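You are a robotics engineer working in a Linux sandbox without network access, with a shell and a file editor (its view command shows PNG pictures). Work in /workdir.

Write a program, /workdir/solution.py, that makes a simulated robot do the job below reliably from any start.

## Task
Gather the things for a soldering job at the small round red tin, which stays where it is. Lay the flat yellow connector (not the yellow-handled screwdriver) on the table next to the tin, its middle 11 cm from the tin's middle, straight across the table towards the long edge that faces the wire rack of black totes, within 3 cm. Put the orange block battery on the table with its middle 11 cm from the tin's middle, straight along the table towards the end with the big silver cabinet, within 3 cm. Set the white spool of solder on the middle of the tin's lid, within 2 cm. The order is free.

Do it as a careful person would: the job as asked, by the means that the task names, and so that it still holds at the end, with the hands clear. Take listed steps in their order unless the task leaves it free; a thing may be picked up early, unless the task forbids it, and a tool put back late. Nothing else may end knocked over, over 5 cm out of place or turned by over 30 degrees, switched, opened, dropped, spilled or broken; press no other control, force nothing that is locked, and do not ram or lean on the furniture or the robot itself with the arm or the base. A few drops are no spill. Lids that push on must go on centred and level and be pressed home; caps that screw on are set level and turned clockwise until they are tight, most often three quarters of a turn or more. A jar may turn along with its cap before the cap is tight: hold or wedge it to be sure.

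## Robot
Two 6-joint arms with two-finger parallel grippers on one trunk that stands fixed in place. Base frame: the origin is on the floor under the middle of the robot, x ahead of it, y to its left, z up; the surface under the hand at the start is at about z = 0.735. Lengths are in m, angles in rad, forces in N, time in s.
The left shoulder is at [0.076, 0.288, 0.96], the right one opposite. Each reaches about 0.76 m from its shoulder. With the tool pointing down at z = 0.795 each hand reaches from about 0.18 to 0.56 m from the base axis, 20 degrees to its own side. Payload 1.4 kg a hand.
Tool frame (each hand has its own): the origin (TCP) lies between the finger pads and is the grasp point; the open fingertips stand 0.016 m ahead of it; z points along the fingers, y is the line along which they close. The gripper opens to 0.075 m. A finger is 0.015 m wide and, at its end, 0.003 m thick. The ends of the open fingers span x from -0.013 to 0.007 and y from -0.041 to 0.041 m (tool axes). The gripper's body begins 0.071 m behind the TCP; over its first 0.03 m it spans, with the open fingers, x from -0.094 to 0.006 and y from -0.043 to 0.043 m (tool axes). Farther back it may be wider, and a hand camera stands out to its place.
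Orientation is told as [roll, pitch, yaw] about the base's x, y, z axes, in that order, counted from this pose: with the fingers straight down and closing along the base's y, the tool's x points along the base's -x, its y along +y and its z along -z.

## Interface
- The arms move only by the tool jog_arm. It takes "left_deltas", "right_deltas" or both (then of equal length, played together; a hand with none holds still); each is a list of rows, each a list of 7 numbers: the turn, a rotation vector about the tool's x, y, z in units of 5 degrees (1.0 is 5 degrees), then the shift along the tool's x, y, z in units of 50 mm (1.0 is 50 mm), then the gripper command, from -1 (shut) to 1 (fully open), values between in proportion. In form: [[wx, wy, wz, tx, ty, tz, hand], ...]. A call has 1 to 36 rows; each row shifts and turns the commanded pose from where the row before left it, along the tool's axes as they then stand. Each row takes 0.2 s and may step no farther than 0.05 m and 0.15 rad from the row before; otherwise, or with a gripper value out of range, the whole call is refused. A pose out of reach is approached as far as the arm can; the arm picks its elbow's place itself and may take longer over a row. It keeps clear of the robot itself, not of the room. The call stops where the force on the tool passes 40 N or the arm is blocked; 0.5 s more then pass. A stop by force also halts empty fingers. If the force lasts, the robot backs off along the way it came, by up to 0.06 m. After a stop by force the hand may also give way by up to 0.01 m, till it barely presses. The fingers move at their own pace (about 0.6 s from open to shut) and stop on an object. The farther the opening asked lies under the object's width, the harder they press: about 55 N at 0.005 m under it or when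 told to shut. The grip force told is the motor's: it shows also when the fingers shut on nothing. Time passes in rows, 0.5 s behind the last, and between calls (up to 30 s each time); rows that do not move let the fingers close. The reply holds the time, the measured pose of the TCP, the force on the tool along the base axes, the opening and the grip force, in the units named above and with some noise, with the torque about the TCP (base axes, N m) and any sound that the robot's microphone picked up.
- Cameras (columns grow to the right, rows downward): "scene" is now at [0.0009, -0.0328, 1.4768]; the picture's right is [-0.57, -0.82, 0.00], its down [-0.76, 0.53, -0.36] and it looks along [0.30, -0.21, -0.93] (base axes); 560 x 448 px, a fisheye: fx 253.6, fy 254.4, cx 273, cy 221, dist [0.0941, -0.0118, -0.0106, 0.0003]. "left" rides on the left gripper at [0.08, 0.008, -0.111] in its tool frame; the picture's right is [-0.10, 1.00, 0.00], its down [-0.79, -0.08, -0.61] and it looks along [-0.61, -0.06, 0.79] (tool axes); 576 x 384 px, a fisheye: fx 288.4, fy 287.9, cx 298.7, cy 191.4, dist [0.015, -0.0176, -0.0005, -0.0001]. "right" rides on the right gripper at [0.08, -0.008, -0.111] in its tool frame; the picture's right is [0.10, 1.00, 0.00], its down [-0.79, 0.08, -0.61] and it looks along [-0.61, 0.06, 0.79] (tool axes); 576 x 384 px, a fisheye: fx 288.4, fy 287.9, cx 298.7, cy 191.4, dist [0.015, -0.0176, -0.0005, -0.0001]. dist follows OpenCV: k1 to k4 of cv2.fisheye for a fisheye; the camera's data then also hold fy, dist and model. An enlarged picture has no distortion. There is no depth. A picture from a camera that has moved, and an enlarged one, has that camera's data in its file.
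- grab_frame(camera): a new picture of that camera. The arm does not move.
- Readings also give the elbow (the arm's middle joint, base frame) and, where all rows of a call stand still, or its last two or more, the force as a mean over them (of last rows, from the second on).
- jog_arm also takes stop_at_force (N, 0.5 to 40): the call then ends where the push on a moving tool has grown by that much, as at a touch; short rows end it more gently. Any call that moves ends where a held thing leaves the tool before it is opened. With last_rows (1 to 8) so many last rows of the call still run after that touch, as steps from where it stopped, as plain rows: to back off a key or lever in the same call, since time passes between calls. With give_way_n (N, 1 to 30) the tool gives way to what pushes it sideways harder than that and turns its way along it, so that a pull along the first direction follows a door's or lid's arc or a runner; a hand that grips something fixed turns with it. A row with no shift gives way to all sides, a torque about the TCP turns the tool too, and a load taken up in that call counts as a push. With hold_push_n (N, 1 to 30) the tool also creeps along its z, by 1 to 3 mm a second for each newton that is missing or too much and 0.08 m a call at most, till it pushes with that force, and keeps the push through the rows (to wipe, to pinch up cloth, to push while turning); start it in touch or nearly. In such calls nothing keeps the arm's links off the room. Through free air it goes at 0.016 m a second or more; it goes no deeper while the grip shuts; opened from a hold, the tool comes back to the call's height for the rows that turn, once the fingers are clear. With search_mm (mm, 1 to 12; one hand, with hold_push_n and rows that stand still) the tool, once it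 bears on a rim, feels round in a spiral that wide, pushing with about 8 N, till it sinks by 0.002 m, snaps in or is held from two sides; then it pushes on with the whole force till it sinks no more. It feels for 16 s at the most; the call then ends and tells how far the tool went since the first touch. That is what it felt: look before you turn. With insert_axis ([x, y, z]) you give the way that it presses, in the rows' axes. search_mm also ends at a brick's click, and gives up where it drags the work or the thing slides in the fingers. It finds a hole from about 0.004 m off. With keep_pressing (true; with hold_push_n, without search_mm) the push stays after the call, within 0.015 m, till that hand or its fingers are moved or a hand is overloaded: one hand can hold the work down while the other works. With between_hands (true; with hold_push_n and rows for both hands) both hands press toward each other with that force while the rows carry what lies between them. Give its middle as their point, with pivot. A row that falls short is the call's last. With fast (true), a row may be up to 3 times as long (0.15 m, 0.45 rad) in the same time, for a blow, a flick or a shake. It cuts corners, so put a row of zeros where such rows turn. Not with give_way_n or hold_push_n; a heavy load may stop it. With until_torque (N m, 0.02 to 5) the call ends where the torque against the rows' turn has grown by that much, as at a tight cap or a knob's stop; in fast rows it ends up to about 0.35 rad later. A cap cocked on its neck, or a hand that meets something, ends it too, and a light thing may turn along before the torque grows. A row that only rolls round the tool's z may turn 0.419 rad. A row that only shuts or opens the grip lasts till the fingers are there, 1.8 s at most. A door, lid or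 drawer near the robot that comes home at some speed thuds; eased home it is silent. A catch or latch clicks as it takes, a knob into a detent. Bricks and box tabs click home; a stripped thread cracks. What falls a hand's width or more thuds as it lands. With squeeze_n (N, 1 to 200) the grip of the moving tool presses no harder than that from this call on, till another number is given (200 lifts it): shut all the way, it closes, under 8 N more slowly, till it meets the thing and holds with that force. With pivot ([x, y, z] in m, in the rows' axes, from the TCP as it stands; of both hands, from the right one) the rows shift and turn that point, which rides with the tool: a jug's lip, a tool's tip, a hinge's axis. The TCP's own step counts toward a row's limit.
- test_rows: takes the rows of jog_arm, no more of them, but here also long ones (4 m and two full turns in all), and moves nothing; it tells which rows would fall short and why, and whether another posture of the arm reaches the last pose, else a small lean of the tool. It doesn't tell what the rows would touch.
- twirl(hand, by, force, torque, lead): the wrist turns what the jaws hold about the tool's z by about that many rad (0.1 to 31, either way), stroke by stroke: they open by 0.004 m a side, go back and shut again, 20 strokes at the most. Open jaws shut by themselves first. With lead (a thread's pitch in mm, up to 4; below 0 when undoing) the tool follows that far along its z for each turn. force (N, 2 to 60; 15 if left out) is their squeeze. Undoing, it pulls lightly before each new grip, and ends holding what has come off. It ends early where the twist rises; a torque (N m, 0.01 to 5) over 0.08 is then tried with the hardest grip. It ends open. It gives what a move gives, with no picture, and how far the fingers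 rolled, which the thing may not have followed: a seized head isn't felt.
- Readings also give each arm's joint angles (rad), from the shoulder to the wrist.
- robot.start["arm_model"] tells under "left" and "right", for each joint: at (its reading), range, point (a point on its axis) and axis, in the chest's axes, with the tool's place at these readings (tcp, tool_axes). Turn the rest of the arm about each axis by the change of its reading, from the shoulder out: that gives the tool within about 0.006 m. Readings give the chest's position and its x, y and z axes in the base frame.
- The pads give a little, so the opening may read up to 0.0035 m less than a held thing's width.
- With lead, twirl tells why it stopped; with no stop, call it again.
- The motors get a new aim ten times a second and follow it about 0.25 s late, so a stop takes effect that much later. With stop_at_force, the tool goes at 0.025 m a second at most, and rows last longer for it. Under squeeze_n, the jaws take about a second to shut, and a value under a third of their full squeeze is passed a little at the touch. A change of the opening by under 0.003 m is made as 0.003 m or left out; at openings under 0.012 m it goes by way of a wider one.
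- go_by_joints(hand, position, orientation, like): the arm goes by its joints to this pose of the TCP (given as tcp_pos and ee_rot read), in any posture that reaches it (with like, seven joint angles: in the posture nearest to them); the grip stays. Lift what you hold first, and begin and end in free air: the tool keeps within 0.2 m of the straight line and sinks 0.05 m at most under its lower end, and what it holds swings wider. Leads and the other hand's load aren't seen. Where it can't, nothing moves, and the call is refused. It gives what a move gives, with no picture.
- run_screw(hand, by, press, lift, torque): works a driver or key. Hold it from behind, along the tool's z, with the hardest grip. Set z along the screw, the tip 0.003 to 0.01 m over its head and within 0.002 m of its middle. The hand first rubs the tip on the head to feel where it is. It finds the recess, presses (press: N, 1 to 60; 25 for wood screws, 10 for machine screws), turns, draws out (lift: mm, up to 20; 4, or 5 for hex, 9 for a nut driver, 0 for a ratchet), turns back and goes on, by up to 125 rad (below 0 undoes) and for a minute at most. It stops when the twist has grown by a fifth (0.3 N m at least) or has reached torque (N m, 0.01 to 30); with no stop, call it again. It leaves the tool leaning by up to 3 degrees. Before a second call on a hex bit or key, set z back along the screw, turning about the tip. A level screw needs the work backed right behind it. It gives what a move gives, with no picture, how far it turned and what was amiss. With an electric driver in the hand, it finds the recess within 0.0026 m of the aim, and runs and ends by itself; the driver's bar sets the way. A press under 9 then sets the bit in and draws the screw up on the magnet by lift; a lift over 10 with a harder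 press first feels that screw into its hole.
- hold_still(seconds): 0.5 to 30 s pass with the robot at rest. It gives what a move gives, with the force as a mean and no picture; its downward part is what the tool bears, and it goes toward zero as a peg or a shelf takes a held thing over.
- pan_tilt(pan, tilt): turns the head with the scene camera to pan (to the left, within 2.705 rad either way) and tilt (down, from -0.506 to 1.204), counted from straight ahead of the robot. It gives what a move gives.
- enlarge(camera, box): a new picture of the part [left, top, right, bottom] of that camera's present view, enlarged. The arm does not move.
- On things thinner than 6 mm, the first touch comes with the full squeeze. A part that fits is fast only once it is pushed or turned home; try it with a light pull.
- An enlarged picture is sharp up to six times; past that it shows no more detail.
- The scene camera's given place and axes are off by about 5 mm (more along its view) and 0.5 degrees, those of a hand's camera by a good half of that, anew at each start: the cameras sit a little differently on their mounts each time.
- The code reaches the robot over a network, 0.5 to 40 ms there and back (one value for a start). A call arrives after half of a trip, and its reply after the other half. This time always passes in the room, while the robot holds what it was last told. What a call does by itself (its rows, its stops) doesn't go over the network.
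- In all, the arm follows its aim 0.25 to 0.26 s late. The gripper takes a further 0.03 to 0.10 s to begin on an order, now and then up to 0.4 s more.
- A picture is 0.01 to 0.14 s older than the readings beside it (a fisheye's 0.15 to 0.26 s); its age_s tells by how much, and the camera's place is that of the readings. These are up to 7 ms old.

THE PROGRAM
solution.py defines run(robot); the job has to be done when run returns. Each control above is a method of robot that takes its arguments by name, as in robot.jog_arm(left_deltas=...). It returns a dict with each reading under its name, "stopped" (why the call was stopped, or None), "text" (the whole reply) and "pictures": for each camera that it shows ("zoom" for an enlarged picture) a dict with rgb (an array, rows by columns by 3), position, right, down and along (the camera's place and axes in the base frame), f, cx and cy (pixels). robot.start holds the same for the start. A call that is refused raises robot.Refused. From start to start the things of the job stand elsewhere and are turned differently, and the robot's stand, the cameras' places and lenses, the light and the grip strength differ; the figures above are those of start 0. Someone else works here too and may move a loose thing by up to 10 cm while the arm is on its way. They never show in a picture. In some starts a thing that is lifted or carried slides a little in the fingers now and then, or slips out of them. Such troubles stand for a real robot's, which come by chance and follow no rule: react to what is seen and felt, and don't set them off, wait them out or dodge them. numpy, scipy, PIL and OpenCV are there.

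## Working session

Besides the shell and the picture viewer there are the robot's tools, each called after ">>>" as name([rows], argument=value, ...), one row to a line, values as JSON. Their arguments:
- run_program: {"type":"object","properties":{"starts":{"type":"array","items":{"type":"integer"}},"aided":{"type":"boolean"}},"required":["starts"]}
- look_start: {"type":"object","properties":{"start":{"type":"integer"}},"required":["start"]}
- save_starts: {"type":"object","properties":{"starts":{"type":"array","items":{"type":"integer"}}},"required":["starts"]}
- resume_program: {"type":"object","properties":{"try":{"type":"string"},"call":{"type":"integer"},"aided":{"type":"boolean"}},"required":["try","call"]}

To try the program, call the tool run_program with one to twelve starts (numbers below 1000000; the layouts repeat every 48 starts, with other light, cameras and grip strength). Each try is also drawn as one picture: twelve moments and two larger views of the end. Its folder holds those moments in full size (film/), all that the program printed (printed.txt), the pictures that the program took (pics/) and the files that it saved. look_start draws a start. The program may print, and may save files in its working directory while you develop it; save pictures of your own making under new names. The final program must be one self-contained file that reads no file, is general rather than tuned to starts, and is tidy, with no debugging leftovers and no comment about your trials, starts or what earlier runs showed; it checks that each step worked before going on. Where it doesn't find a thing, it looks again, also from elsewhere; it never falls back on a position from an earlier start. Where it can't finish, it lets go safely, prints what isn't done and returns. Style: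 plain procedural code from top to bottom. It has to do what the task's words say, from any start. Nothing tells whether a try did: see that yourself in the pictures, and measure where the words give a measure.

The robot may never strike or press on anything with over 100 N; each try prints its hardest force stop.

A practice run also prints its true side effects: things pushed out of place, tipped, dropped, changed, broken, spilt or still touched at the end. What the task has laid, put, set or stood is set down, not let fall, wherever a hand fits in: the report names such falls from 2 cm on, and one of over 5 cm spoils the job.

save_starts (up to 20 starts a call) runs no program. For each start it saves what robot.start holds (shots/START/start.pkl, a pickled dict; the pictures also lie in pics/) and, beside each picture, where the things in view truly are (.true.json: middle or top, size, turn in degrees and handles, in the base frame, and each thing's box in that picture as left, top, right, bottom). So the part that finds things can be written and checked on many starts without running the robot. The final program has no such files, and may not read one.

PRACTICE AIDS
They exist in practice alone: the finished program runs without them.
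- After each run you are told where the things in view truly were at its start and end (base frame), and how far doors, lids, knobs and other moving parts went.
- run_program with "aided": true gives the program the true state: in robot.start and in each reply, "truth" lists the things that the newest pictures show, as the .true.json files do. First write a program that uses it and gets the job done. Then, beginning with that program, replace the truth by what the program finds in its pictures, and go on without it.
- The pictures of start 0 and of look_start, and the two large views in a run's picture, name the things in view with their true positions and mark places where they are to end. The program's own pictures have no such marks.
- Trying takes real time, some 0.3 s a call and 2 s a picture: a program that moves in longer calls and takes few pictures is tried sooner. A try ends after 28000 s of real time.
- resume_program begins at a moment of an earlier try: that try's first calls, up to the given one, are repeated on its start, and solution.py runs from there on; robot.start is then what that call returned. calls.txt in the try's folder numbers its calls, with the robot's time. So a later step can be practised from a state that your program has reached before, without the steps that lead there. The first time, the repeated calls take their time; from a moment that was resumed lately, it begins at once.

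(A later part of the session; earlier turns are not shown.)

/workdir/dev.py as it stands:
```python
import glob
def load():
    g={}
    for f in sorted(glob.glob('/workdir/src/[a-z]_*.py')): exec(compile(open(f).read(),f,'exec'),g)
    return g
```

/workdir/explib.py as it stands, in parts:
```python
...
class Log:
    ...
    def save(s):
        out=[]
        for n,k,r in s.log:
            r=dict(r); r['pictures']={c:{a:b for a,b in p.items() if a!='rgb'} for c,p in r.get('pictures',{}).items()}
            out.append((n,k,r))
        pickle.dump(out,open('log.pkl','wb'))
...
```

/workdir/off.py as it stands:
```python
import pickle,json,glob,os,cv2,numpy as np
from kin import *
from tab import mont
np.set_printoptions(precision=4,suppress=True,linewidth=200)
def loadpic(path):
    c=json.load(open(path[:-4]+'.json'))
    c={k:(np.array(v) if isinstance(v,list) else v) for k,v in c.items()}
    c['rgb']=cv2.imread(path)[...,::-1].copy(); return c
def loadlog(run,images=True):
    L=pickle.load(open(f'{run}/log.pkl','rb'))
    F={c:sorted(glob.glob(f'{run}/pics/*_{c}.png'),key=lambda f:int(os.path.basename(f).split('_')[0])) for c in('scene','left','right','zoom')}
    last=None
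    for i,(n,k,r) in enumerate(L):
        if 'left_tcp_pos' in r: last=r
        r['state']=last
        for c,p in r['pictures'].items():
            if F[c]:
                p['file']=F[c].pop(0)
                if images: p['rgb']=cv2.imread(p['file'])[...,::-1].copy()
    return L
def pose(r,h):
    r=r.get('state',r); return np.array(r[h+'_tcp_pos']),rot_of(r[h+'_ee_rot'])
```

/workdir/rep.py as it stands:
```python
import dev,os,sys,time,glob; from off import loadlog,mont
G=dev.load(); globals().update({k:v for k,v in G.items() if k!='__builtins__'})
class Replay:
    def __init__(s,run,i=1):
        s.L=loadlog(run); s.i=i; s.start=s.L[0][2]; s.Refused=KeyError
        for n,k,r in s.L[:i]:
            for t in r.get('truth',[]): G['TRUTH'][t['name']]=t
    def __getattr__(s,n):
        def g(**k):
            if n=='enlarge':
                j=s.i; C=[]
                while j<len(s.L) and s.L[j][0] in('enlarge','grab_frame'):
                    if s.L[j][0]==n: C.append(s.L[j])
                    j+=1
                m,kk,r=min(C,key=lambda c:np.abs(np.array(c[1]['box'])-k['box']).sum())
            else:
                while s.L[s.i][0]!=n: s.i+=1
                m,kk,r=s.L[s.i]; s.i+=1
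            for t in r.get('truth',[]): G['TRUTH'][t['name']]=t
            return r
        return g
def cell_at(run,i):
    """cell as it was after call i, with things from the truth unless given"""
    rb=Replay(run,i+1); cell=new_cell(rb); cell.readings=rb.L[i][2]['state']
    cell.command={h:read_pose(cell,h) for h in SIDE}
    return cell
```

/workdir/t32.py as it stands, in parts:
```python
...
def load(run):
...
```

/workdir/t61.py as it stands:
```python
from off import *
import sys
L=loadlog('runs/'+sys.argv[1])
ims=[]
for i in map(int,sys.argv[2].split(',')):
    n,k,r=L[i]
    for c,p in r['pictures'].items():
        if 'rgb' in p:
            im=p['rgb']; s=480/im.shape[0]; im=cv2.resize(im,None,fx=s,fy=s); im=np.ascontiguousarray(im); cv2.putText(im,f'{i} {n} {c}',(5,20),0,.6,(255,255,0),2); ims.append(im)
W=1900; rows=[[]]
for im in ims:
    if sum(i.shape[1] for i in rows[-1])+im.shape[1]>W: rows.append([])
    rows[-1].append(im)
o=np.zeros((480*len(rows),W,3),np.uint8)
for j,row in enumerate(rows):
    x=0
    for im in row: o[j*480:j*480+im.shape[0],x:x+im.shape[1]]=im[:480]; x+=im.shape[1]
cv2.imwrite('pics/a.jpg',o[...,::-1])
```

```bash
cd /workdir; cat t32.py | head -50; python - <<'E'
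import pickle,numpy as np
np.set_printoptions(precision=3,suppress=True,linewidth=200)
L=pickle.load(open('runs/065_start342/log.pkl','rb'))
for i,e in enumerate(L):
    if 98<i<150 and e[0] in('enlarge','grab_frame') : print(i,e[0],e[1].get('camera'),e[2].get('t'),end=' | ')
E
```

```text
from rep import *
import sys,pickle,os
G['show']=G['show_heights']=lambda *a:None
def load(run):
    if os.path.exists(f'runs/{run}/cell.pkl'):
        return SimpleNamespace(**pickle.load(open(f'runs/{run}/cell.pkl','rb')))
    v,keep=pickle.load(open(f'runs/{run}/pair.pkl','rb')); cell=SimpleNamespace(**v); top,other,feet=keep['top'],keep['other'],keep['feet']
    heights=G['clutter_heights'](cell,feet,top,other)
    solid = (np.arange(0, TALLEST + 0.05, VOXEL) < heights[..., None] + VOXEL / 2) & (heights[..., None] > 0)
    cell.clutter = SimpleNamespace(corner=feet[0, 0], tops=(feet + heights[..., None] * UP)[heights > 0], distance=ndimage.distance_transform_edt(~solid, VOXEL).astype(np.float32))
    pickle.dump(vars(cell),open(f'runs/{run}/cell.pkl','wb'))
    return cell
if __name__=='__main__':
  for run in sys.argv[1:]:
    cell=load(run)
    for err in ([0,0,0],[-.012,0,0],[-.008,0,-.008],[.008,0,0]):
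        cell.error={h:(np.array(err,float),np.eye(3)) for h in SIDE}
        t=time.time(); best_plan(cell,cell.things['connector'],spot_for(cell,'connector'),SIDE); print(run[-3:],err,G['NOTES'][-1][19:160].split('->')[0],'%.0fs'%(time.time()-t))
99 enlarge scene None | 100 enlarge scene None | 101 enlarge scene None | 103 grab_frame scene None | 104 enlarge scene None | 105 enlarge scene None | 106 enlarge scene None | 107 enlarge scene None | 109 grab_frame scene None | 110 enlarge scene None | 111 enlarge scene None | 112 enlarge scene None | 113 enlarge scene None | 116 enlarge right None | 119 enlarge right None | 123 enlarge right None | 128 enlarge right None | 134 enlarge right None | 139 enlarge right None | 
```

```bash
cd /workdir; python t61.py 065_start342 116,119,123,128,134,139; cat rep.py | head -60; grep -l "pair.pkl" *.py
```

```text
import dev,os,sys,time,glob; from off import loadlog,mont
G=dev.load(); globals().update({k:v for k,v in G.items() if k!='__builtins__'})
class Replay:
    def __init__(s,run,i=1):
        s.L=loadlog(run); s.i=i; s.start=s.L[0][2]; s.Refused=KeyError
        for n,k,r in s.L[:i]:
            for t in r.get('truth',[]): G['TRUTH'][t['name']]=t
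    def __getattr__(s,n):
        def g(**k):
            if n=='enlarge':
                j=s.i; C=[]
                while j<len(s.L) and s.L[j][0] in('enlarge','grab_frame'):
                    if s.L[j][0]==n: C.append(s.L[j])
                    j+=1
                m,kk,r=min(C,key=lambda c:np.abs(np.array(c[1]['box'])-k['box']).sum())
            else:
                while s.L[s.i][0]!=n: s.i+=1
                m,kk,r=s.L[s.i]; s.i+=1
            for t in r.get('truth',[]): G['TRUTH'][t['name']]=t
            return r
        return g
def cell_at(run,i):
    """cell as it was after call i, with things from the truth unless given"""
    rb=Replay(run,i+1); cell=new_cell(rb); cell.readings=rb.L[i][2]['state']
    cell.command={h:read_pose(cell,h) for h in SIDE}
    return cell
t20.py
t21.py
t22.py
t23.py
t32.py
```

View /workdir/pics/a.jpg

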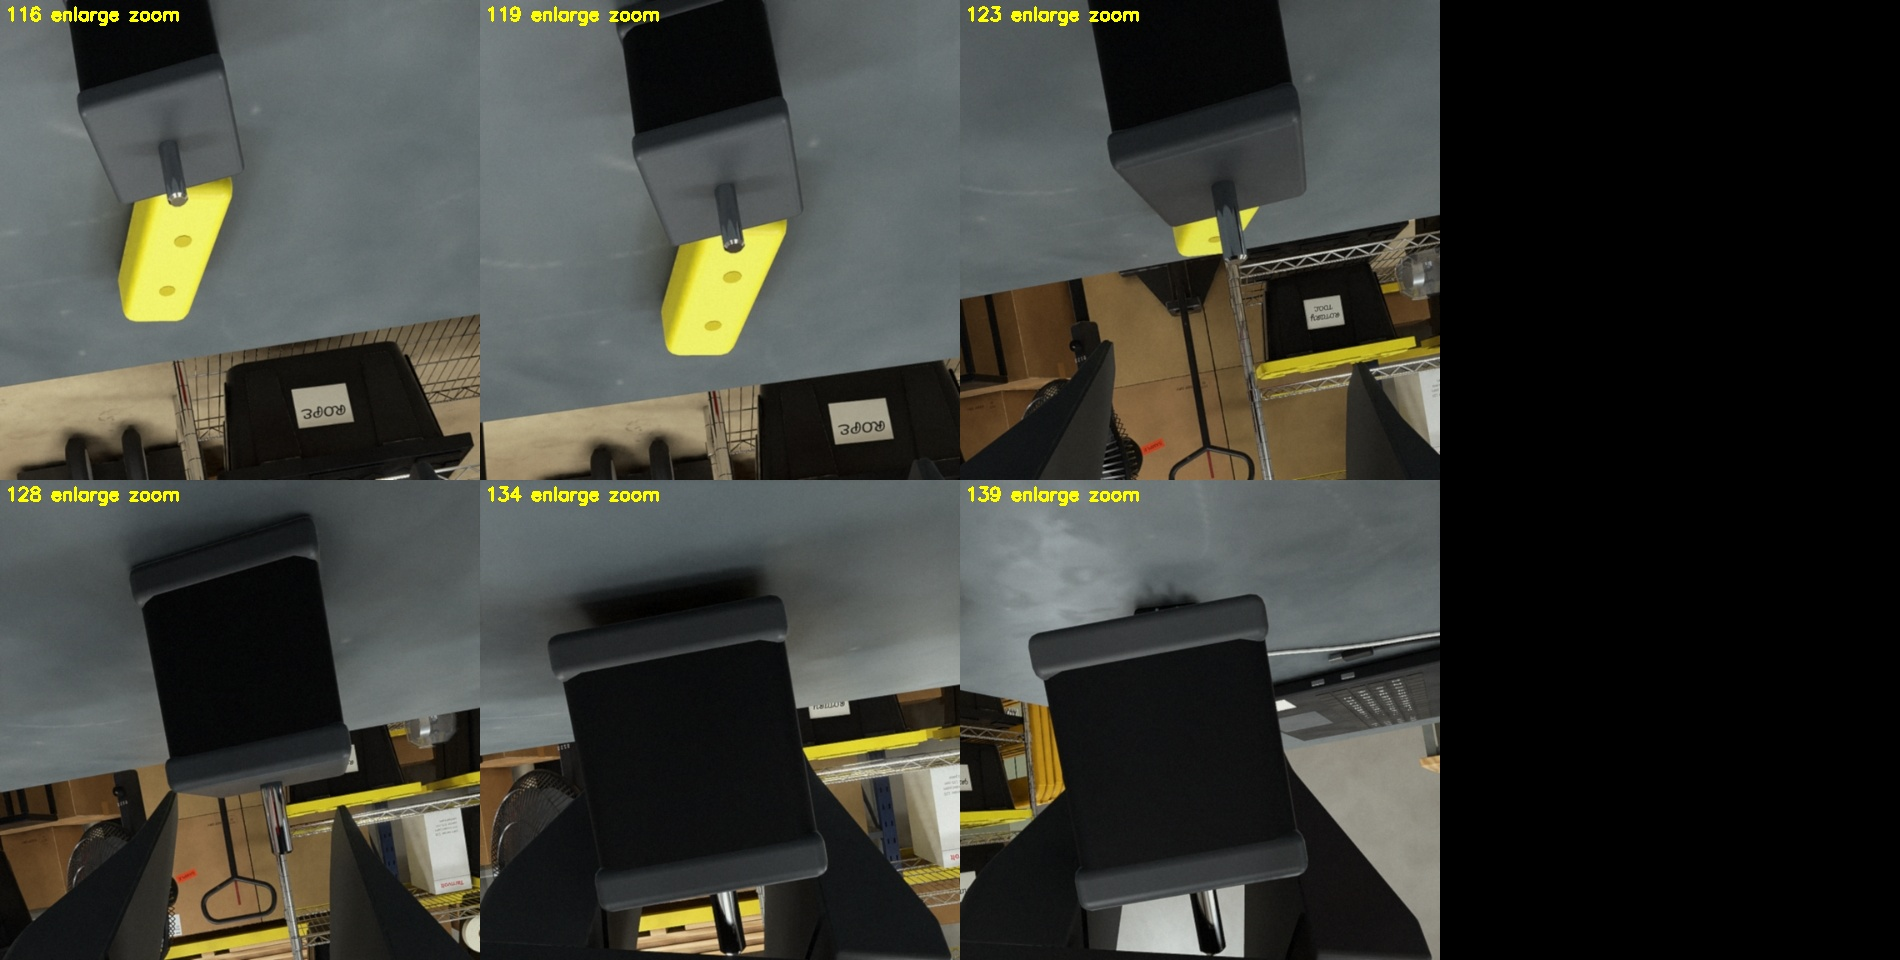

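```bash
cd /workdir; python - <<'E'
from PIL import Image
a=Image.open('runs/065_start342/fits.jpg'); print(a.size)
a.crop((0,320,1920,960)).save('pics/a.jpg')
E
cat t20.py | head -30; sed -n 1,95p src/z_dev.py | grep -n "def " 
```

```text
(1920, 2880)
from rep import *
import tab,sys,pickle
rows=[]
for run in sys.argv[1:]:
    f=f'runs/{run}/pair.pkl'
    s=int(run.split('start')[1])
    if not os.path.exists(f):
        rb=Replay('runs/'+run); cell=new_cell(rb)
        L=rb.L; i=[i for i,(n,k,r) in enumerate(L) if n=='pan_tilt'][0]; rb.i=i; cell.readings=L[i-1][2]['state']; cell.command={h:read_pose(cell,h) for h in SIDE}
        survey(cell,['tin']); ahead=bearing_of(cell.things['tin'].middle); cell.home_pan=ahead-np.copysign(.6,ahead); cell.toward_rack=find_rack(cell)
        survey(cell,SIZE); keep={}; old=G['clutter_heights']
        def spy(cell,feet,top,other):
            keep.update(feet=feet,top=top,other=other); return old(cell,feet,top,other)
        G['clutter_heights']=spy; map_clutter(cell); G['clutter_heights']=old
        cell.robot=None; pickle.dump((vars(cell),keep),open(f,'wb'))
    v,keep=pickle.load(open(f,'rb')); cell=SimpleNamespace(**v); top,other=keep['top'],keep['other']
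    T=tab.truth(s%48); c=cell.things['connector']; tc=np.array(T['thermocouple connector']['centre']); y=np.radians(T['thermocouple connector']['yaw']+90)
    off=c.middle-(tc-0.0045*level(y)); st=np.array(T['stepper motor']['centre'])+off
    free = top["seen"] & other["seen"] & ~behind_robot(cell, top); bare=bare_table(top,free,cell.things['tin'])
    H=stereo_heights(top,other,grown(bare,-8)); al=aligned(top,other,grown(bare,-8))
    px=to_pixels(top,st).astype(int); cut=np.s_[px[1]-70:px[1]+70,px[0]-70:px[0]+70]
    hc=cv2.applyColorMap(np.clip(H[cut]/0.08*255,0,255).astype(np.uint8),cv2.COLORMAP_TURBO)[...,::-1]
    rows.append(np.vstack([np.clip(top['rgb'][cut]*1.5,0,255).astype(np.uint8),np.clip(al[cut]*1.5,0,255).astype(np.uint8),hc]))
    tops=cell.clutter.tops; near=tops[np.abs(tops-st)[:,:2].max(1)<.03]
    print(run,'offset',off*1000,'max',(near[:,2].max()-TABLE)*1000,'median',(np.median(near[:,2])-TABLE)*1000,len(near),'mean off',(near.mean(0)-st)[:2]*1000,'baseline',apart(top['position'],other['position'])*1000)
cv2.imwrite('pics/a.jpg',cv2.resize(np.hstack(rows),None,fx=2,fy=2,interpolation=cv2.INTER_NEAREST)[...,::-1])
14:def say(*a, level=0):
21:def describe(cell, thing):
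29:def show(name, rgb, *masks):
37:def show_heights(h):
46:def tell_pose(pose):
52:def tell_plan(cell, thing, plan):
61:def true_height(thing):
66:def draw_fit(sights):
86:def keep_sight(camera, thing, hidden, within, pose):
91:def save_fits():
```

View /workdir/pics/a.jpg

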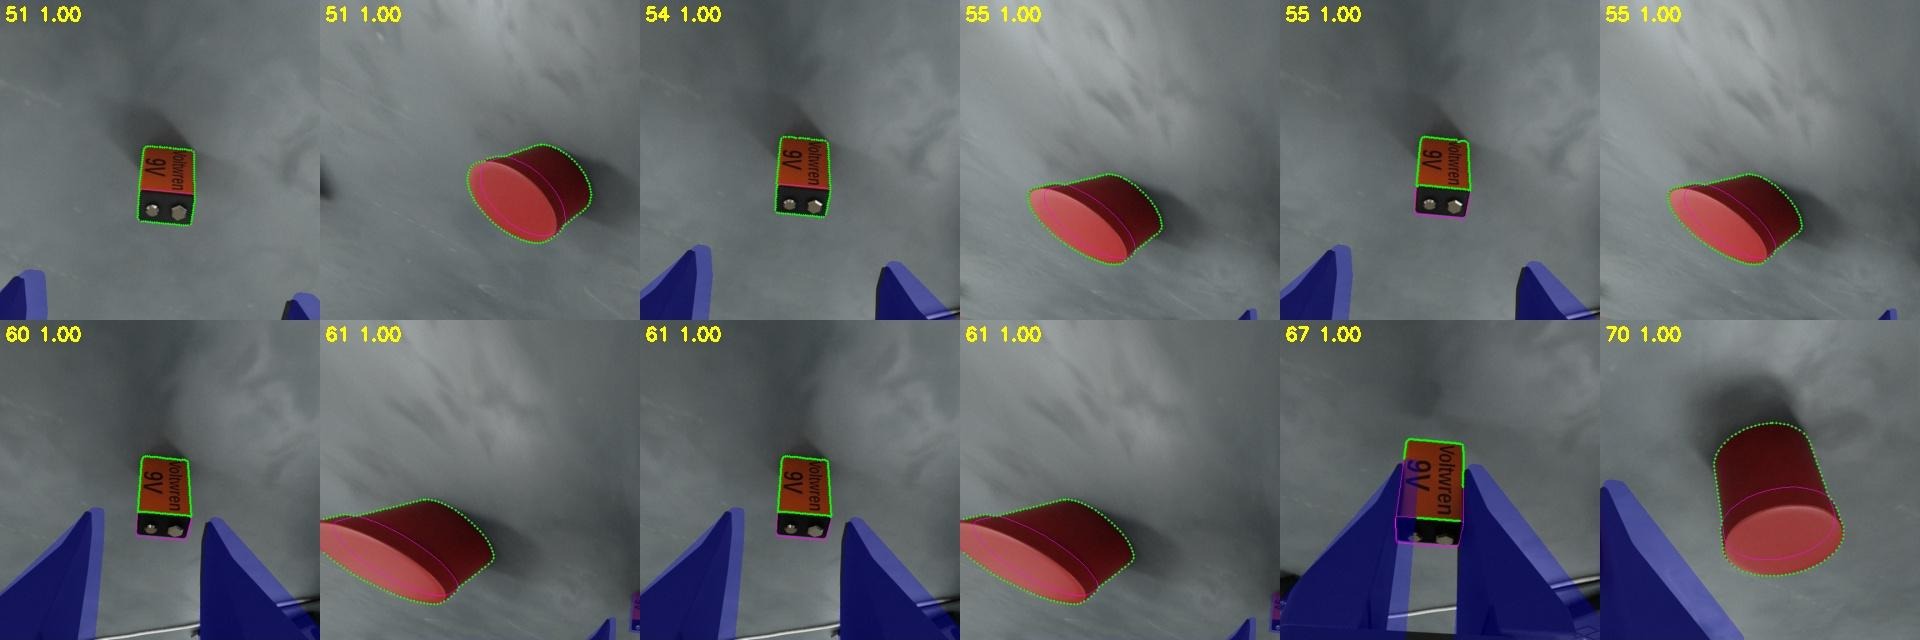

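```bash
cd /workdir && wc -l src/*.py && cat src/f_job.py
```

```text
  276 src/a_head.py
  299 src/b_vision.py
  180 src/c_motion.py
  300 src/d_survey.py
  233 src/e_plan.py
  375 src/f_job.py
  135 src/z_dev.py
 1798 total


# ---------------------------------------------- looking with the hand's camera

GOOD_FIT = 0.45


def hand_close_up(cell, hand, thing, radius):
    """A close picture of where a thing should be, or None if that is out of the camera's view."""
    camera = hand_camera(cell, hand)
    return enlarged(cell, hand, camera, thing.middle, radius) if in_view(camera, thing.middle, 20) else None


def close_outlines(close, thing, within, hidden):
    found = outlines(close, thing.kind, thing.middle, within, hidden)
    return found + (edge_outlines(close, thing, hidden) if thing.kind in ("spool", "battery") else [])


def hand_fit(sights, pivot, doubt, start):
    """The hand's shift and turn and the loose thing's slide that explain these (outline, thing) pairs."""
    def corrected(values):
        turn = matrix(values[3:6])
        return [(SimpleNamespace(**{**vars(outline), "rim": outline.rim @ turn.T,
                                    "camera": moved_camera(outline.camera, values[:3], turn, pivot)}),
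                 thing if thing.kind == "tin" else shifted(thing, values[6:])) for outline, thing in sights]

    spread = np.array([0.011] * 3 + [3.3 * DEGREE] * 3 + [0.005, 0.005, 8 * DEGREE]) * doubt
    values = best_fit(lambda trial: [rim_gaps(outline.camera["position"], outline.rim, thing)
                                     for outline, thing in corrected(trial)], spread, start)
    draw_fit(corrected(values))  #dev
    score = min(match(*sight, strictness=2 * doubt ** 2) for sight in corrected(values))
    return SimpleNamespace(sights=sights, values=values, score=score - (length(values / spread) / 5) ** 4)


def best_sight(found, thing, pivot, doubt):
    """The best fit of a thing to one of these outlines, or None. From afar a battery's turn can be mistaken."""
    turns = [0, np.pi / 2] if thing.kind == "battery" and upright(thing) and doubt == 1 else [0]
    fits = []
    for outline, turn in product(found, turns):
        guess = shifted(thing, [0, 0, turn])
        offset = guess.middle - outline.camera["position"]
        for shift in np.zeros(3), offset - length(offset) * likeliest_ray(outline, guess):
            fits.append(hand_fit([(outline, guess)], pivot, doubt, np.r_[shift, np.zeros(6)]))
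    say('  saw', thing.kind, *[(round(float(f.score), 2), f.sights[0][0].shows, f.values * UNITS) for f in sorted(fits, key=lambda f: -f.score)[:1]], level=1)  #dev
    return max(fits, key=lambda fit: fit.score, default=None)


def sight_of(cell, hand, thing, doubt):
    """Look at a thing with the hand's camera. Gives a fit or None, and whether the thing should have shown."""
    close = hand_close_up(cell, hand, thing, 0.07)
    if close is None:
        return None, False
    pivot, camera, best = true_pose(cell, hand)[0], close, None
    for _ in range(2):
        hidden = behind_arms(cell, close) | behind_others(cell, camera, thing.kind, thing.middle)
        keep_sight(close, thing, hidden, 0.03, true_pose(cell, hand))  #dev
        fit = best_sight(close_outlines(close, thing, 0.045, hidden), thing, pivot, doubt)
        if fit and fit.score > (best.score if best else GOOD_FIT):
            best = fit
        if not fit or not 0.1 < fit.score < 0.85:
            break
        # What stands in front of the thing shifts along with it.
        camera = moved_camera(close, fit.values[:3], matrix(fit.values[3:6]), pivot)
    return best, share(hidden, silhouette(camera, shape_of(thing))) < 0.4


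def correct_hand(cell, hand, kinds, doubt, settling=0.5):
    """Correct the hand's error, and a loose thing's place, by what its camera sees.

    Tells whether the first of the things is as expected: seen or, on a later look, hidden.
    """
    cell.readings = cell.robot.hold_still(seconds=settling)
    best, in_sight = sight_of(cell, hand, cell.things[kinds[0]], doubt)
    if not best:
        say('  unseen', kinds[0], 'in sight' if in_sight else 'hidden', level=1)  #dev
        return doubt < 1 and not in_sight
    other = sight_of(cell, hand, cell.things[kinds[1]], doubt)[0] if kinds[1:] else None
    if other:
        start = np.r_[other.values[:6], best.values[6:] + np.r_[(other.values - best.values)[:2], 0]]
        both = hand_fit(best.sights + other.sights, true_pose(cell, hand)[0], doubt, start)
        say('  both', round(both.score, 2), both.values * UNITS, level=1)  #dev
        if both.score < 0.2 and min(best.score, other.score) > 0.8:
            return False
        best = both if both.score > GOOD_FIT else best
    thing, (shift, turn) = best.sights[0][1], cell.error[hand]
    cell.error[hand] = shift + best.values[:3], matrix(best.values[3:6]) @ turn
    cell.things[thing.kind] = thing if thing.kind == "tin" else shifted(thing, best.values[6:])
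    say('  error', cell.error[hand][0] * 1000, vector(cell.error[hand][1]) / DEGREE, level=1)  #dev
    return True


def slid(hold, values):
    """The hold after the thing has shifted and turned between the pads."""
    turn = matrix(values[3:])
    return new_thing(hold.kind, PAD + values[:3] + turn @ (hold.middle - PAD), turn @ hold.axes)


def measured_hold(cell, hand, hold):
    """The hold as the hand's camera shows it.

    Any thing may slide in the fingers. The small ones sit square between the pads;
    the long connector may stay askew, or swing about the line between them.
    """
    squared = np.r_[0, 0, 0, np.cross(closing_line(hold), [0, 1, 0])]
    if hold.kind == "connector":
        guesses, play = [squared] + [np.r_[0, 0, 0, 0, swing * DEGREE, 0] for swing in (0, -15, 15)], [6, 8, 6]
    else:
        hold, guesses, play = slid(hold, squared), [np.zeros(6)], [2, 2, 2]
    spread = np.r_[0.006, 0.003, 0.006, np.radians(play)]

    cell.readings = cell.robot.hold_still(seconds=0.5)
    pose = true_pose(cell, hand)
    close = hand_close_up(cell, hand, held_thing(hold, pose), 0.06)
    found = close_outlines(close, held_thing(hold, pose), 0.035, behind_arms(cell, close)) if close else []
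    close and keep_sight(close, held_thing(hold, pose), behind_arms(cell, close), 0.02, pose)  #dev
    best, best_score = hold, GOOD_FIT - 0.05
    for outline, guess in product(found, guesses):
        values = guess + best_fit(lambda trial: [rim_gaps(close["position"], outline.rim,
                                                          held_thing(slid(hold, guess + trial), pose))], spread)
        score = match(outline, held_thing(slid(hold, values), pose), 1.0) - 0.08 * min(length(values / spread), 3)
        draw_fit([(outline, held_thing(slid(hold, values), pose))])  #dev
        say('  hold', round(score, 2), values * UNITS[:6], level=1)  #dev
        if score > best_score:
            best, best_score = slid(hold, values), score
    say('  held at', describe(cell, held_thing(best, pose)), true_height(held_thing(best, pose)), round(best_score, 2), level=1)  #dev
    return best


# ------------------------------------------------------------ moving a thing

def holding(cell, hand):
    return cell.opening[hand] == 0 and grip_width(cell, hand) > 0.008


def check_grip(cell, hand, kind):
    if not holding(cell, hand):
        raise Setback(f"the {kind} is not in the fingers")


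def grip_pose(cell, plan):
    return pose_on(cell.things[plan.hold.kind], plan.hold)


def look_at(cell, plan, doubt):
    kind = plan.hold.kind
    if not any(correct_hand(cell, plan.hand, [kind, "tin"], doubt, settling) for settling in (0.5, 3.0)):
        raise Setback(f"the {kind} is not where it was")


def renew(cell, plan):
    """Plan the grip anew with what the hand's camera has shown."""
    renewed = best_plan(cell, cell.things[plan.hold.kind], plan.spot, [plan.hand], true_pose(cell, plan.hand)[1])
    if renewed is None:
        raise Setback(f"there is no room to grip the {plan.hold.kind}")
    plan.grip, plan.hold, plan.opening = renewed.grip, renewed.hold, renewed.opening


def hover(cell, plan):
    """Bring the open fingers over a thing, looking on the way.

    The hand's error changes as the arm stretches, so a grip that proves to be too far out is planned anew.
    """
    hand = plan.hand

    def far():
        return backed(cell, hand, grip_pose(cell, plan), FAR_LOOK)

    def near():
        return raised(cell, hand, grip_pose(cell, plan), NEAR_LOOK)

    travel(cell, hand, way_in(cell, hand, far()))
    look_at(cell, plan, 1)
    renew(cell, plan)
    if miss_of(cell, hand, far()) > 0.03:
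        travel(cell, hand, [joints_at(cell, hand, far())], 0.02)
        look_at(cell, plan, 0.7)
    ease(cell, hand, near(), 0.005)
    look_at(cell, plan, 0.7)
    if spare_reach(cell, hand, grip_pose(cell, plan)) < STRETCHED:
        retreat = far()
        renew(cell, plan)
        if miss_of(cell, hand, near()) > 0.03:
            travel(cell, hand, [joints_at(cell, hand, pose) for pose in (retreat, far(), near())], 0.02)
            look_at(cell, plan, 0.7)
    set_opening(cell, hand, plan.opening)
    ease(cell, hand, raised(cell, hand, grip_pose(cell, plan), LAST_LOOK), 0.004)
    look_at(cell, plan, 0.4)


def lower_round(cell, plan):
    """Lower the open fingers round a thing. A stretched arm swings, so its hand is rested lightly on the table."""
    hand, pose = plan.hand, grip_pose(cell, plan)
    height = min(heights_of(hand, pose, plan.opening))
    ease(cell, hand, raised(cell, hand, pose, 0.012), 0.004)
    if spare_reach(cell, hand, pose) > 1.5 * STRETCHED or height > 0.01:
        ease(cell, hand, pose, 0.003)
    else:
        position, axes = cell.command[hand]
        jog(cell, hand, [within_reach(hand, position - (0.02 + height) * UP, axes)], 0.003, settling=3)
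    say('  lowered', (true_pose(cell, hand)[0] - pose[0]) * 1000, 'height', height * 1000, 'spare', spare_reach(cell, hand, pose) * 1000, cell.readings[hand + "_force"], level=1)  #dev


def pick_up(cell, plan):
    hand, kind = plan.hand, plan.hold.kind
    plan.grip = true_pose(cell, hand)
    plan.hold = pinched(hold_of(cell.things[kind], plan.grip))
    set_opening(cell, hand, 0)
    say('  grip', grip_width(cell, hand), cell.readings[hand + '_grasp_force'], level=1)  #dev
    check_grip(cell, hand, kind)
    under_plate = PLATE_FRONT + 0.01 - surface(cell.things[kind])[:, 0].min()
    if under_plate > 0:
        position, axes = cell.command[hand]
        jog(cell, hand, [(position + 0.015 * UP + ahead * level(0.0), axes) for ahead in (0, under_plate)], 0.008)
    lift(cell, hand, 0.04)
    check_grip(cell, hand, kind)


def carry(cell, hand, hold, end):
    """Carry the held thing till it is over its place at this TCP pose."""
    over, cost = best_carry(cell, hand, hold, true_pose(cell, hand), end)
    if not np.isfinite(cost):
        raise Setback(f"there is no way to carry the {hold.kind}")
    travel(cell, hand, [joints_at(cell, hand, pose) for pose in over], 0.02)
    check_grip(cell, hand, hold.kind)


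def deliver(cell, plan):
    """Carry the held thing to its spot and lower it till it rests there."""
    hand, kind = plan.hand, plan.hold.kind

    def placing():
        plan.hold = measured_hold(cell, hand, plan.hold)
        end, cost = best_placing(cell, hand, plan.hold, plan.spot, plan.opening, true_pose(cell, hand))
        say('  placing', round(cost, 2), tell_pose(end), level=1)  #dev
        if not np.isfinite(cost):
            raise Setback(f"there is no room to set the {kind} down")
        return end

    end = placing()
    carry(cell, hand, plan.hold, end)
    cell.things[kind] = held_thing(plan.hold, true_pose(cell, hand))
    correct_hand(cell, hand, ["tin"], 0.7)
    end = placing()
    ease(cell, hand, raised(cell, hand, end, 0.04), 0.005)
    ease(cell, hand, raised(cell, hand, end, 0.018), 0.003)
    touched = sink(cell, hand, 0.06)
    check_grip(cell, hand, kind)
    say('  touch', (true_pose(cell, hand)[0] - end[0]) * 1000, level=1)  #dev
    if not touched:
        raise Setback(f"the {kind} found nothing to rest on")


def put_back(cell, plan):
    """Lower the held thing where it came from or, if the way there is blocked, where it is."""
    with suppress(Setback):
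        carry(cell, plan.hand, plan.hold, plan.grip)
        ease(cell, plan.hand, raised(cell, plan.hand, plan.grip, 0.03), 0.005)
    with suppress(Setback):
        if holding(cell, plan.hand):
            sink(cell, plan.hand, 0.25)


def withdraw(cell, plan):
    """Let go, and take the hand up and away."""
    hand = plan.hand
    with suppress(Setback):
        if holding(cell, hand):
            cell.things[plan.hold.kind] = held_thing(plan.hold, true_pose(cell, hand))
            set_opening(cell, hand, plan.opening)
        lift(cell, hand, 0.08)
    cell.opening[hand] = WIDEST
    park(cell, hand)


def move_thing(cell, plan):
    """Try to move a thing as planned. Either way, the hand ends empty and parked."""
    try:
        hover(cell, plan)
        lower_round(cell, plan)
        pick_up(cell, plan)
        deliver(cell, plan)
    except (Setback, cell.robot.Refused) as setback:
        print(f"Setback: {setback}.")
        say('SETBACK', setback)  #dev
        cell.failed.append(plan)
        if holding(cell, plan.hand):
            put_back(cell, plan)
    withdraw(cell, plan)


# ------------------------------------------------------------------- the job

TOLERANCE = {"connector": 0.03, "battery": 0.03, "spool": 0.02}
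WELL_WITHIN = 2 / 3
MOST_MOVES = 16


def spot_for(cell, kind):
    """The point that a thing is to rest on. Seen from the table, the cabinet is to the right of the rack."""
    under_tin = np.r_[cell.things["tin"].middle[:2], TABLE]
    return under_tin + {"connector": BESIDE_TIN * cell.toward_rack,
                        "battery": BESIDE_TIN * np.cross(cell.toward_rack, UP),
                        "spool": SIZE["tin"][2] * UP}[kind]


def in_place(cell, kind, part=1.0):
    """Whether a thing was last seen within this part of its tolerance."""
    if kind not in cell.things or "tin" not in cell.things:
        return False
    thing = cell.things[kind]
    foot = thing.middle - extent(thing, UP) / 2 * UP
    say('  off', kind, (foot - spot_for(cell, kind)) * 1000, level=1)  #dev
    return length(foot - spot_for(cell, kind)) < part * TOLERANCE[kind]


def next_plan(cell, kinds):
    """The easiest move. If no thing can go straight to its spot, one goes part of the way.

    The spool could be knocked off the tin, so it goes last unless it is in the way or the others keep failing.
    """
    others = [kind for kind in kinds if kind != "spool" and sum(plan.hold.kind == kind for plan in cell.failed) < 4]
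    crowded = [place for kind in others for place in (cell.things[kind].middle, spot_for(cell, kind))]
    in_the_way = "spool" in kinds and any(apart(cell.things["spool"].middle, place) < 0.09 for place in crowded)
    for part, group in product((1.0, 0.5, 0.3, 0.7), (kinds if in_the_way else others, kinds)):
        plans = []
        for kind in group:
            thing, spot = cell.things[kind], spot_for(cell, kind)
            if part < 1:
                spot = np.r_[(thing.middle + part * (spot - thing.middle))[:2], TABLE]
            plan = best_plan(cell, thing, spot, SIDE)
            if plan and plan.cost < 2:
                return plan
            plans += [plan] if plan else []
        if plans:
            return min(plans, key=lambda plan: plan.cost)
    return None


def get_bearings(cell):
    """Clear the head's view, and find the tin and which way the table lies."""
    for hand in sorted(SIDE, key=lambda hand: abs(cell.command[hand][0][1])):
        swing_in(cell, hand)
        park(cell, hand)
    if survey(cell, ["tin"]):
        raise Setback("the tin was not found")
    ahead = bearing_of(cell.things["tin"].middle)
    cell.home_pan = ahead - np.copysign(STEREO_PAN / 2, ahead)
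    cell.toward_rack = find_rack(cell)


def gather(cell):
    """Look, and move one thing, till the look shows all of them well within their tolerance."""
    for moves in range(MOST_MOVES + 1):
        if "tin" in survey(cell, SIZE):
            raise Setback("the tin was not found")
        kinds = [kind for kind in TOLERANCE if kind in cell.things and not in_place(cell, kind, WELL_WITHIN)]
        if not kinds or moves == MOST_MOVES:
            return
        map_clutter(cell)
        plan = next_plan(cell, kinds)
        if plan is None:
            raise Setback(f"there is no safe way to move the {' or the '.join(kinds)}")
        move_thing(cell, plan)


def run(robot):
    cell = new_cell(robot)
    try:
        get_bearings(cell)
        gather(cell)
    except (Setback, robot.Refused) as setback:
        print(f"Stopped: {setback}.")
        say('STOPPED', setback)  #dev
    undone = [kind for kind in TOLERANCE if cell.toward_rack is None or not in_place(cell, kind)]
    print(f"Not done: {', '.join(undone)}." if undone else "The connector, the battery and the spool are in place.")
```

```bash
cd /workdir && cat src/e_plan.py
```

```text
# ----------------------------------------------------------------- planning
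#
# A "hold" is a thing as it lies in the tool frame. Costs grow from 0 where
# there is ample room to infinity where there is too little.

PAD = np.array([-0.004, 0.0, 0.007])
FAR_LOOK, NEAR_LOOK, LAST_LOOK = 0.13, 0.065, 0.03
STRETCHED = 0.01
CARRY_HEIGHTS = 0.06, 0.09, 0.12, 0.16

# The ways each thing may be left, and what they cost.
ENDS = {"connector": [(np.eye(3), 0), (turned("x", np.pi), 0)],
        "spool": [(np.eye(3), 0), (turned("x", np.pi), 0)],
        "battery": [(np.eye(3), 0)] + [(turned("y", np.pi / 2) @ turned("z", quarter * np.pi / 2), 10)
                                       for quarter in range(4)]}


def shortfall(value, least, ample):
    return np.where(value < least, np.inf, (np.maximum(ample - value, 0) / (ample - least)) ** 2)


def hold_of(thing, pose):
    position, axes = pose
    return new_thing(thing.kind, np.einsum("...i,...ij->...j", thing.middle - position, axes),
                     np.swapaxes(axes, -1, -2) @ thing.axes)


def closing_line(hold):
    """The line across a held thing along which the fingers press."""
    if hold.kind in ROUND:
        return np.eye(3)[1]
    line = hold.axes[:, np.abs(hold.axes[1]).argmax()]
    return line * np.sign(line[1])


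def pinched(hold):
    """The hold once the fingers have pushed the thing to the middle between them."""
    line = closing_line(hold)
    return new_thing(hold.kind, hold.middle - [0, (hold.middle - PAD) @ line / line[1], 0], hold.axes)


def held_thing(hold, pose):
    position, axes = pose
    return new_thing(hold.kind, position + axes @ hold.middle, axes @ hold.axes)


def pose_on(thing, hold):
    """The TCP pose that has this hold on a thing."""
    axes = thing.axes @ hold.axes.T
    return thing.middle - axes @ hold.middle, axes


def gaps(cell, points, without):
    """How near each set of points comes to the clutter and to the things, without those of these kinds."""
    index = np.moveaxis((points - cell.clutter.corner) / VOXEL, -1, 0)
    found = [ndimage.map_coordinates(cell.clutter.distance, index, order=1, mode="nearest") - VOXEL / 2]
    found += [thing_distance(points, thing) for thing in cell.things.values() if thing.kind not in without]
    return np.min(found, axis=(0, -1))


def body_gaps(points):
    """How near each set of points comes to the robot's body, less a small margin."""
    return np.min([box_distance(points, middle, np.eye(3), size) for middle, size in BODY], axis=(0, -1)) - 0.004


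def spare_reach(cell, hand, pose):
    return joints_for(hand, *as_read(cell, hand, pose))[1]


def reach_cost(cell, hand, pose):
    """For joints near the end of their range, and for a stretched arm, which swings."""
    joints, spare = joints_for(hand, *as_read(cell, hand, pose))
    margin = np.minimum(joints - LOWEST, HIGHEST - joints).min(-1)
    twisted = (joints[..., 5] - np.pi / 2) ** 2 + joints[..., 6] ** 2
    return (shortfall(spare, 0.0018, 0.04) + 5 * shortfall(spare, 0.0018, STRETCHED)
            + shortfall(margin, 0.03, 0.2) + 0.15 * twisted)


def heights_of(hand, pose, opening):
    """How high the hand's body and its lower fingertip are over the table."""
    position, axes = pose
    body, tips = ((axes[..., 2, :] @ points.T).min(-1) + position[..., 2] - TABLE
                  for points in (hand_points(hand), both_fingers(0.0)))
    return body, tips - opening / 2 * np.abs(axes[..., 2, 1])


def table_cost(hand, pose, opening=0.045):
    body, tips = heights_of(hand, pose, opening)
    return 3 * shortfall(body, -0.0001, 0.022) + 0.5 * shortfall(tips, -0.0001, 0.007)


def room_cost(cell, hand, pose, opening, kind, doubt=0.0):
    """For how near the hand and the arm, give or take a doubt, come to anything but the thing of this kind.

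    The robot keeps clear of itself by its readings, so there has to be room by these too.
    """
    links, read = pose_for(hand, joints_at(cell, hand, pose))[2], as_read(cell, hand, pose)
    body, fingers = (np.min([gaps(cell, carried(pose, points), [kind]), body_gaps(carried(pose, points)),
                             body_gaps(carried(read, points))], axis=0) - doubt
                     for points in (hand_points(hand), both_fingers(opening)))
    return (4 * shortfall(body, 0.0, 0.03) + 3 * shortfall(fingers, 0.0, 0.02)
            + 6 * shortfall(np.minimum(body, fingers), 0.0, 0.01)
            + 2 * shortfall(gaps(cell, links, [kind]) - doubt, 0.035, 0.065))


def column_cost(cell, hand, pose, opening, kind, backs=()):
    """For the room at these poses, above them, and drawn back from them; the hand is surer of its place lower down."""
    stations = [(raised(cell, hand, pose, rise), 0) for rise in (0, LAST_LOOK, NEAR_LOOK, 0.11)]
    stations += [(backed(cell, hand, pose, back), 0.3 * max(back - NEAR_LOOK, 0)) for back in backs]
    reached = np.isfinite([reach_cost(cell, hand, station) for station, _ in stations]).all(0)
    room = np.max([room_cost(cell, hand, station, opening, kind, doubt) for station, doubt in stations], 0)
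    return np.where(reached, room, np.inf)


def turning_cost(axes, other):
    """From 0 to 1 as two orientations differ."""
    return np.sqrt(np.maximum(3 - (axes * other).sum((-1, -2)), 0)) / 2


def grips_for(hand, thing):
    """TCP poses and openings that grip a thing, and what each costs for being askew, shallow or off the middle.

    A skewed hand points at the thing's middle, so that the fingers turn it into line as they shut.
    """
    if thing.kind in ROUND and upright(thing):
        faces = np.arange(36) * np.pi / 18
    else:
        lines = [axis for axis in thing.axes.T if abs(axis[2]) < 0.5 and extent(thing, axis) < 0.06]
        faces = [bearing_of(line) + turn for line in lines for turn in (np.pi / 2, -np.pi / 2)]
    skews, banks, slides, margins, rises = {
        "connector": (range(-24, 25, 6), range(-21, 22, 7), np.linspace(-0.9, 0.9, 13), [28, 17], [2, 6]),
        "battery": ([-10, 0, 10], [0], [-0.4, 0, 0.4], [28, 18], [2, 5, 8, 12]),
        "spool": ([0], [0], [-0.35, 0, 0.35], [28], [-2, 1, 4, 8])}[thing.kind]
    face, skew, bank, tilt, slide, rise, margin = (values.ravel() for values in np.meshgrid(
        faces, skews, banks, np.r_[-48:45:3, 45:63:1.5], slides, rises, margins))
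    heading, width = face + skew * DEGREE, extent(thing, level(face + np.pi / 2))
    axes = tool_axes(heading, tilt * DEGREE, bank * DEGREE)
    cosine, sine = np.cos(skew * DEGREE), np.abs(np.sin(skew * DEGREE))
    along = slide * (cosine * extent(thing, level(face)) / 2 - sine * width / 3)
    opening = np.minimum(width + margin / 1000 + 2 * sine * np.abs(along), WIDEST)
    position = thing.middle + along[:, None] * level(heading) + rise[:, None] / 1000 * UP - axes @ PAD
    position[:, 2] -= np.minimum(*heights_of(hand, (position, axes), opening)).clip(max=0)
    bite = thing.middle[2] + extent(thing, UP) / 2 - TABLE - heights_of(hand, (position, axes), -width)[1]
    cost = ((skew / 22) ** 2 * (1 + 3 * slide ** 2) + (bank / 16) ** 2 + ((tilt - 15) / 80) ** 2
            + 0.5 * slide ** 2 + 15 * np.abs(slide) ** 5 + 6 * shortfall(bite, 0.006, 0.015)
            + (rise - min(rises)) / 25 + 3 * width)
    if thing.kind in ROUND:
        cost = cost + 30 * slide ** 2 + (rise - min(rises)) / 6
    return (position, axes), opening, cost


def placings(cell, hand, hold, spot, count, leans):
    """TCP poses that set held things down on a spot, turned many ways, and their costs for reach and table."""
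    ends, costs, lean = zip(*[(turned("z", 2 * np.pi * yaw / count) @ rest, cost + (lean / 7) ** 2, lean)
                              for rest, cost in ENDS[hold.kind] for yaw in range(count) for lean in leans])
    middle, own = hold.middle[..., None, :], hold.axes[..., None, :, :]
    axes = np.array(ends) @ np.swapaxes(own, -1, -2) @ turned("y", np.array(lean) * DEGREE)
    height = extent(new_thing(hold.kind, spot, axes @ own), UP)
    pose = spot + height[..., None] / 2 * UP - (axes @ middle[..., None])[..., 0], axes
    return pose, costs + reach_cost(cell, hand, pose) + table_cost(hand, pose)


def best_placing(cell, hand, hold, spot, opening, start):
    """The best TCP pose to set a held thing down on a spot, coming from a pose, and its cost."""
    leans = [0, -4, 4, -8, 8, -14, 14] if hold.kind == "connector" else [0, -3, 3]
    pose, cost = placings(cell, hand, hold, spot, 36, leans)
    cost = cost + turning_cost(pose[1], start[1])
    best = np.argsort(cost)[:100]
    pose, cost = picked(pose, best), cost[best]
    beside = [hold.kind] + ["tin"] * int(spot[2] > TABLE)
    cost = cost + column_cost(cell, hand, pose, opening, hold.kind)
    cost = cost + 3 * shortfall(gaps(cell, carried(pose, surface(hold)), beside), 0.002, 0.02)
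    return picked(pose, cost.argmin()), cost.min()


def best_carry(cell, hand, hold, start, end):
    """The poses over the start and the end between which a thing is best carried, and the cost."""
    options = []
    for height in CARRY_HEIGHTS:
        bottoms = [carried(pose, surface(hold))[:, 2].min() for pose in (start, end)]
        over = [raised(cell, hand, pose, max(TABLE + height - bottom, least))
                for pose, bottom, least in zip((start, end), bottoms, (0, 0.045))]
        path = joint_path(hand, *(joints_for(hand, *pose)[0] for pose in over))
        load = carried(path, surface(hold))
        cost = (room_cost(cell, hand, path, extent(hold, np.eye(3)[1]), hold.kind, 0.004) + table_cost(hand, path)
                + 4 * shortfall(np.minimum(gaps(cell, load, [hold.kind]), load[..., 2].min(-1) - TABLE), 0.008, 0.04))
        options.append((over, cost.max() + 6 * height))
    return min(options, key=lambda option: option[1])


def best_grips(cell, hand, thing, spot, facing):
    """The most promising grips of a hand for moving a thing to a spot: their cost, pose and opening."""
    pose, opening, cost = grips_for(hand, thing)
    cost = cost + reach_cost(cell, hand, pose) + table_cost(hand, pose, opening)
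    if facing is not None:
        cost = cost + 2 * turning_cost(pose[1], facing)
    for failed in cell.failed:
        if failed.hand == hand and failed.hold.kind == thing.kind:
            unlike = turning_cost(pose[1], failed.grip[1]) / 0.1 + length(pose[0] - failed.grip[0]) / 0.02
            cost = cost + 1 + 2 / (1 + unlike ** 2)

    keep = np.argsort(cost)[:np.clip(np.isfinite(cost).sum(), 1, 8000)]
    pose, opening, cost = picked(pose, keep), opening[keep], cost[keep]
    cost = cost + shortfall(thing_distance(carried(pose, both_fingers(opening)), thing).min(-1), 0.004, 0.014)
    onward = placings(cell, hand, hold_of(thing, pose), spot, 12, [0])[1].min(-1)

    keep = np.argsort(cost + onward + room_cost(cell, hand, pose, opening, thing.kind))[:600]
    pose, opening, cost, onward = picked(pose, keep), opening[keep], cost[keep], onward[keep]
    cost = cost + column_cost(cell, hand, pose, opening, thing.kind, np.linspace(NEAR_LOOK + 0.02, FAR_LOOK, 3))
    return [(cost[i], picked(pose, i), opening[i]) for i in np.argsort(cost + onward)[np.arange(15) ** 2 % len(cost)]
            if np.isfinite(cost[i] + onward[i])]


def best_plan(cell, thing, spot, hands, facing=None):
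    """The best way to move a thing to a spot, or None. With facing, grips near those tool axes are preferred."""
    best = None
    for hand in hands:
        for cost, pose, opening in best_grips(cell, hand, thing, spot, facing):
            if best and cost > best.cost:
                continue
            hold = hold_of(thing, pose)
            end, placing_cost = best_placing(cell, hand, hold, spot, opening, pose)
            path = joint_path(hand, *way_in(cell, hand, backed(cell, hand, pose, FAR_LOOK)))
            cost = cost + placing_cost + room_cost(cell, hand, path, WIDEST, None, 0.02).max()
            if cost < (best.cost if best else np.inf):
                cost = cost + best_carry(cell, hand, hold, pose, end)[1]
            if cost < (best.cost if best else np.inf):
                best = SimpleNamespace(hand=hand, grip=pose, hold=hold, opening=opening, spot=spot, cost=cost)
                best.note = (placing_cost, end)  #dev
    say('plan', thing.kind, best and tell_plan(cell, thing, best))  #dev
    return best
```

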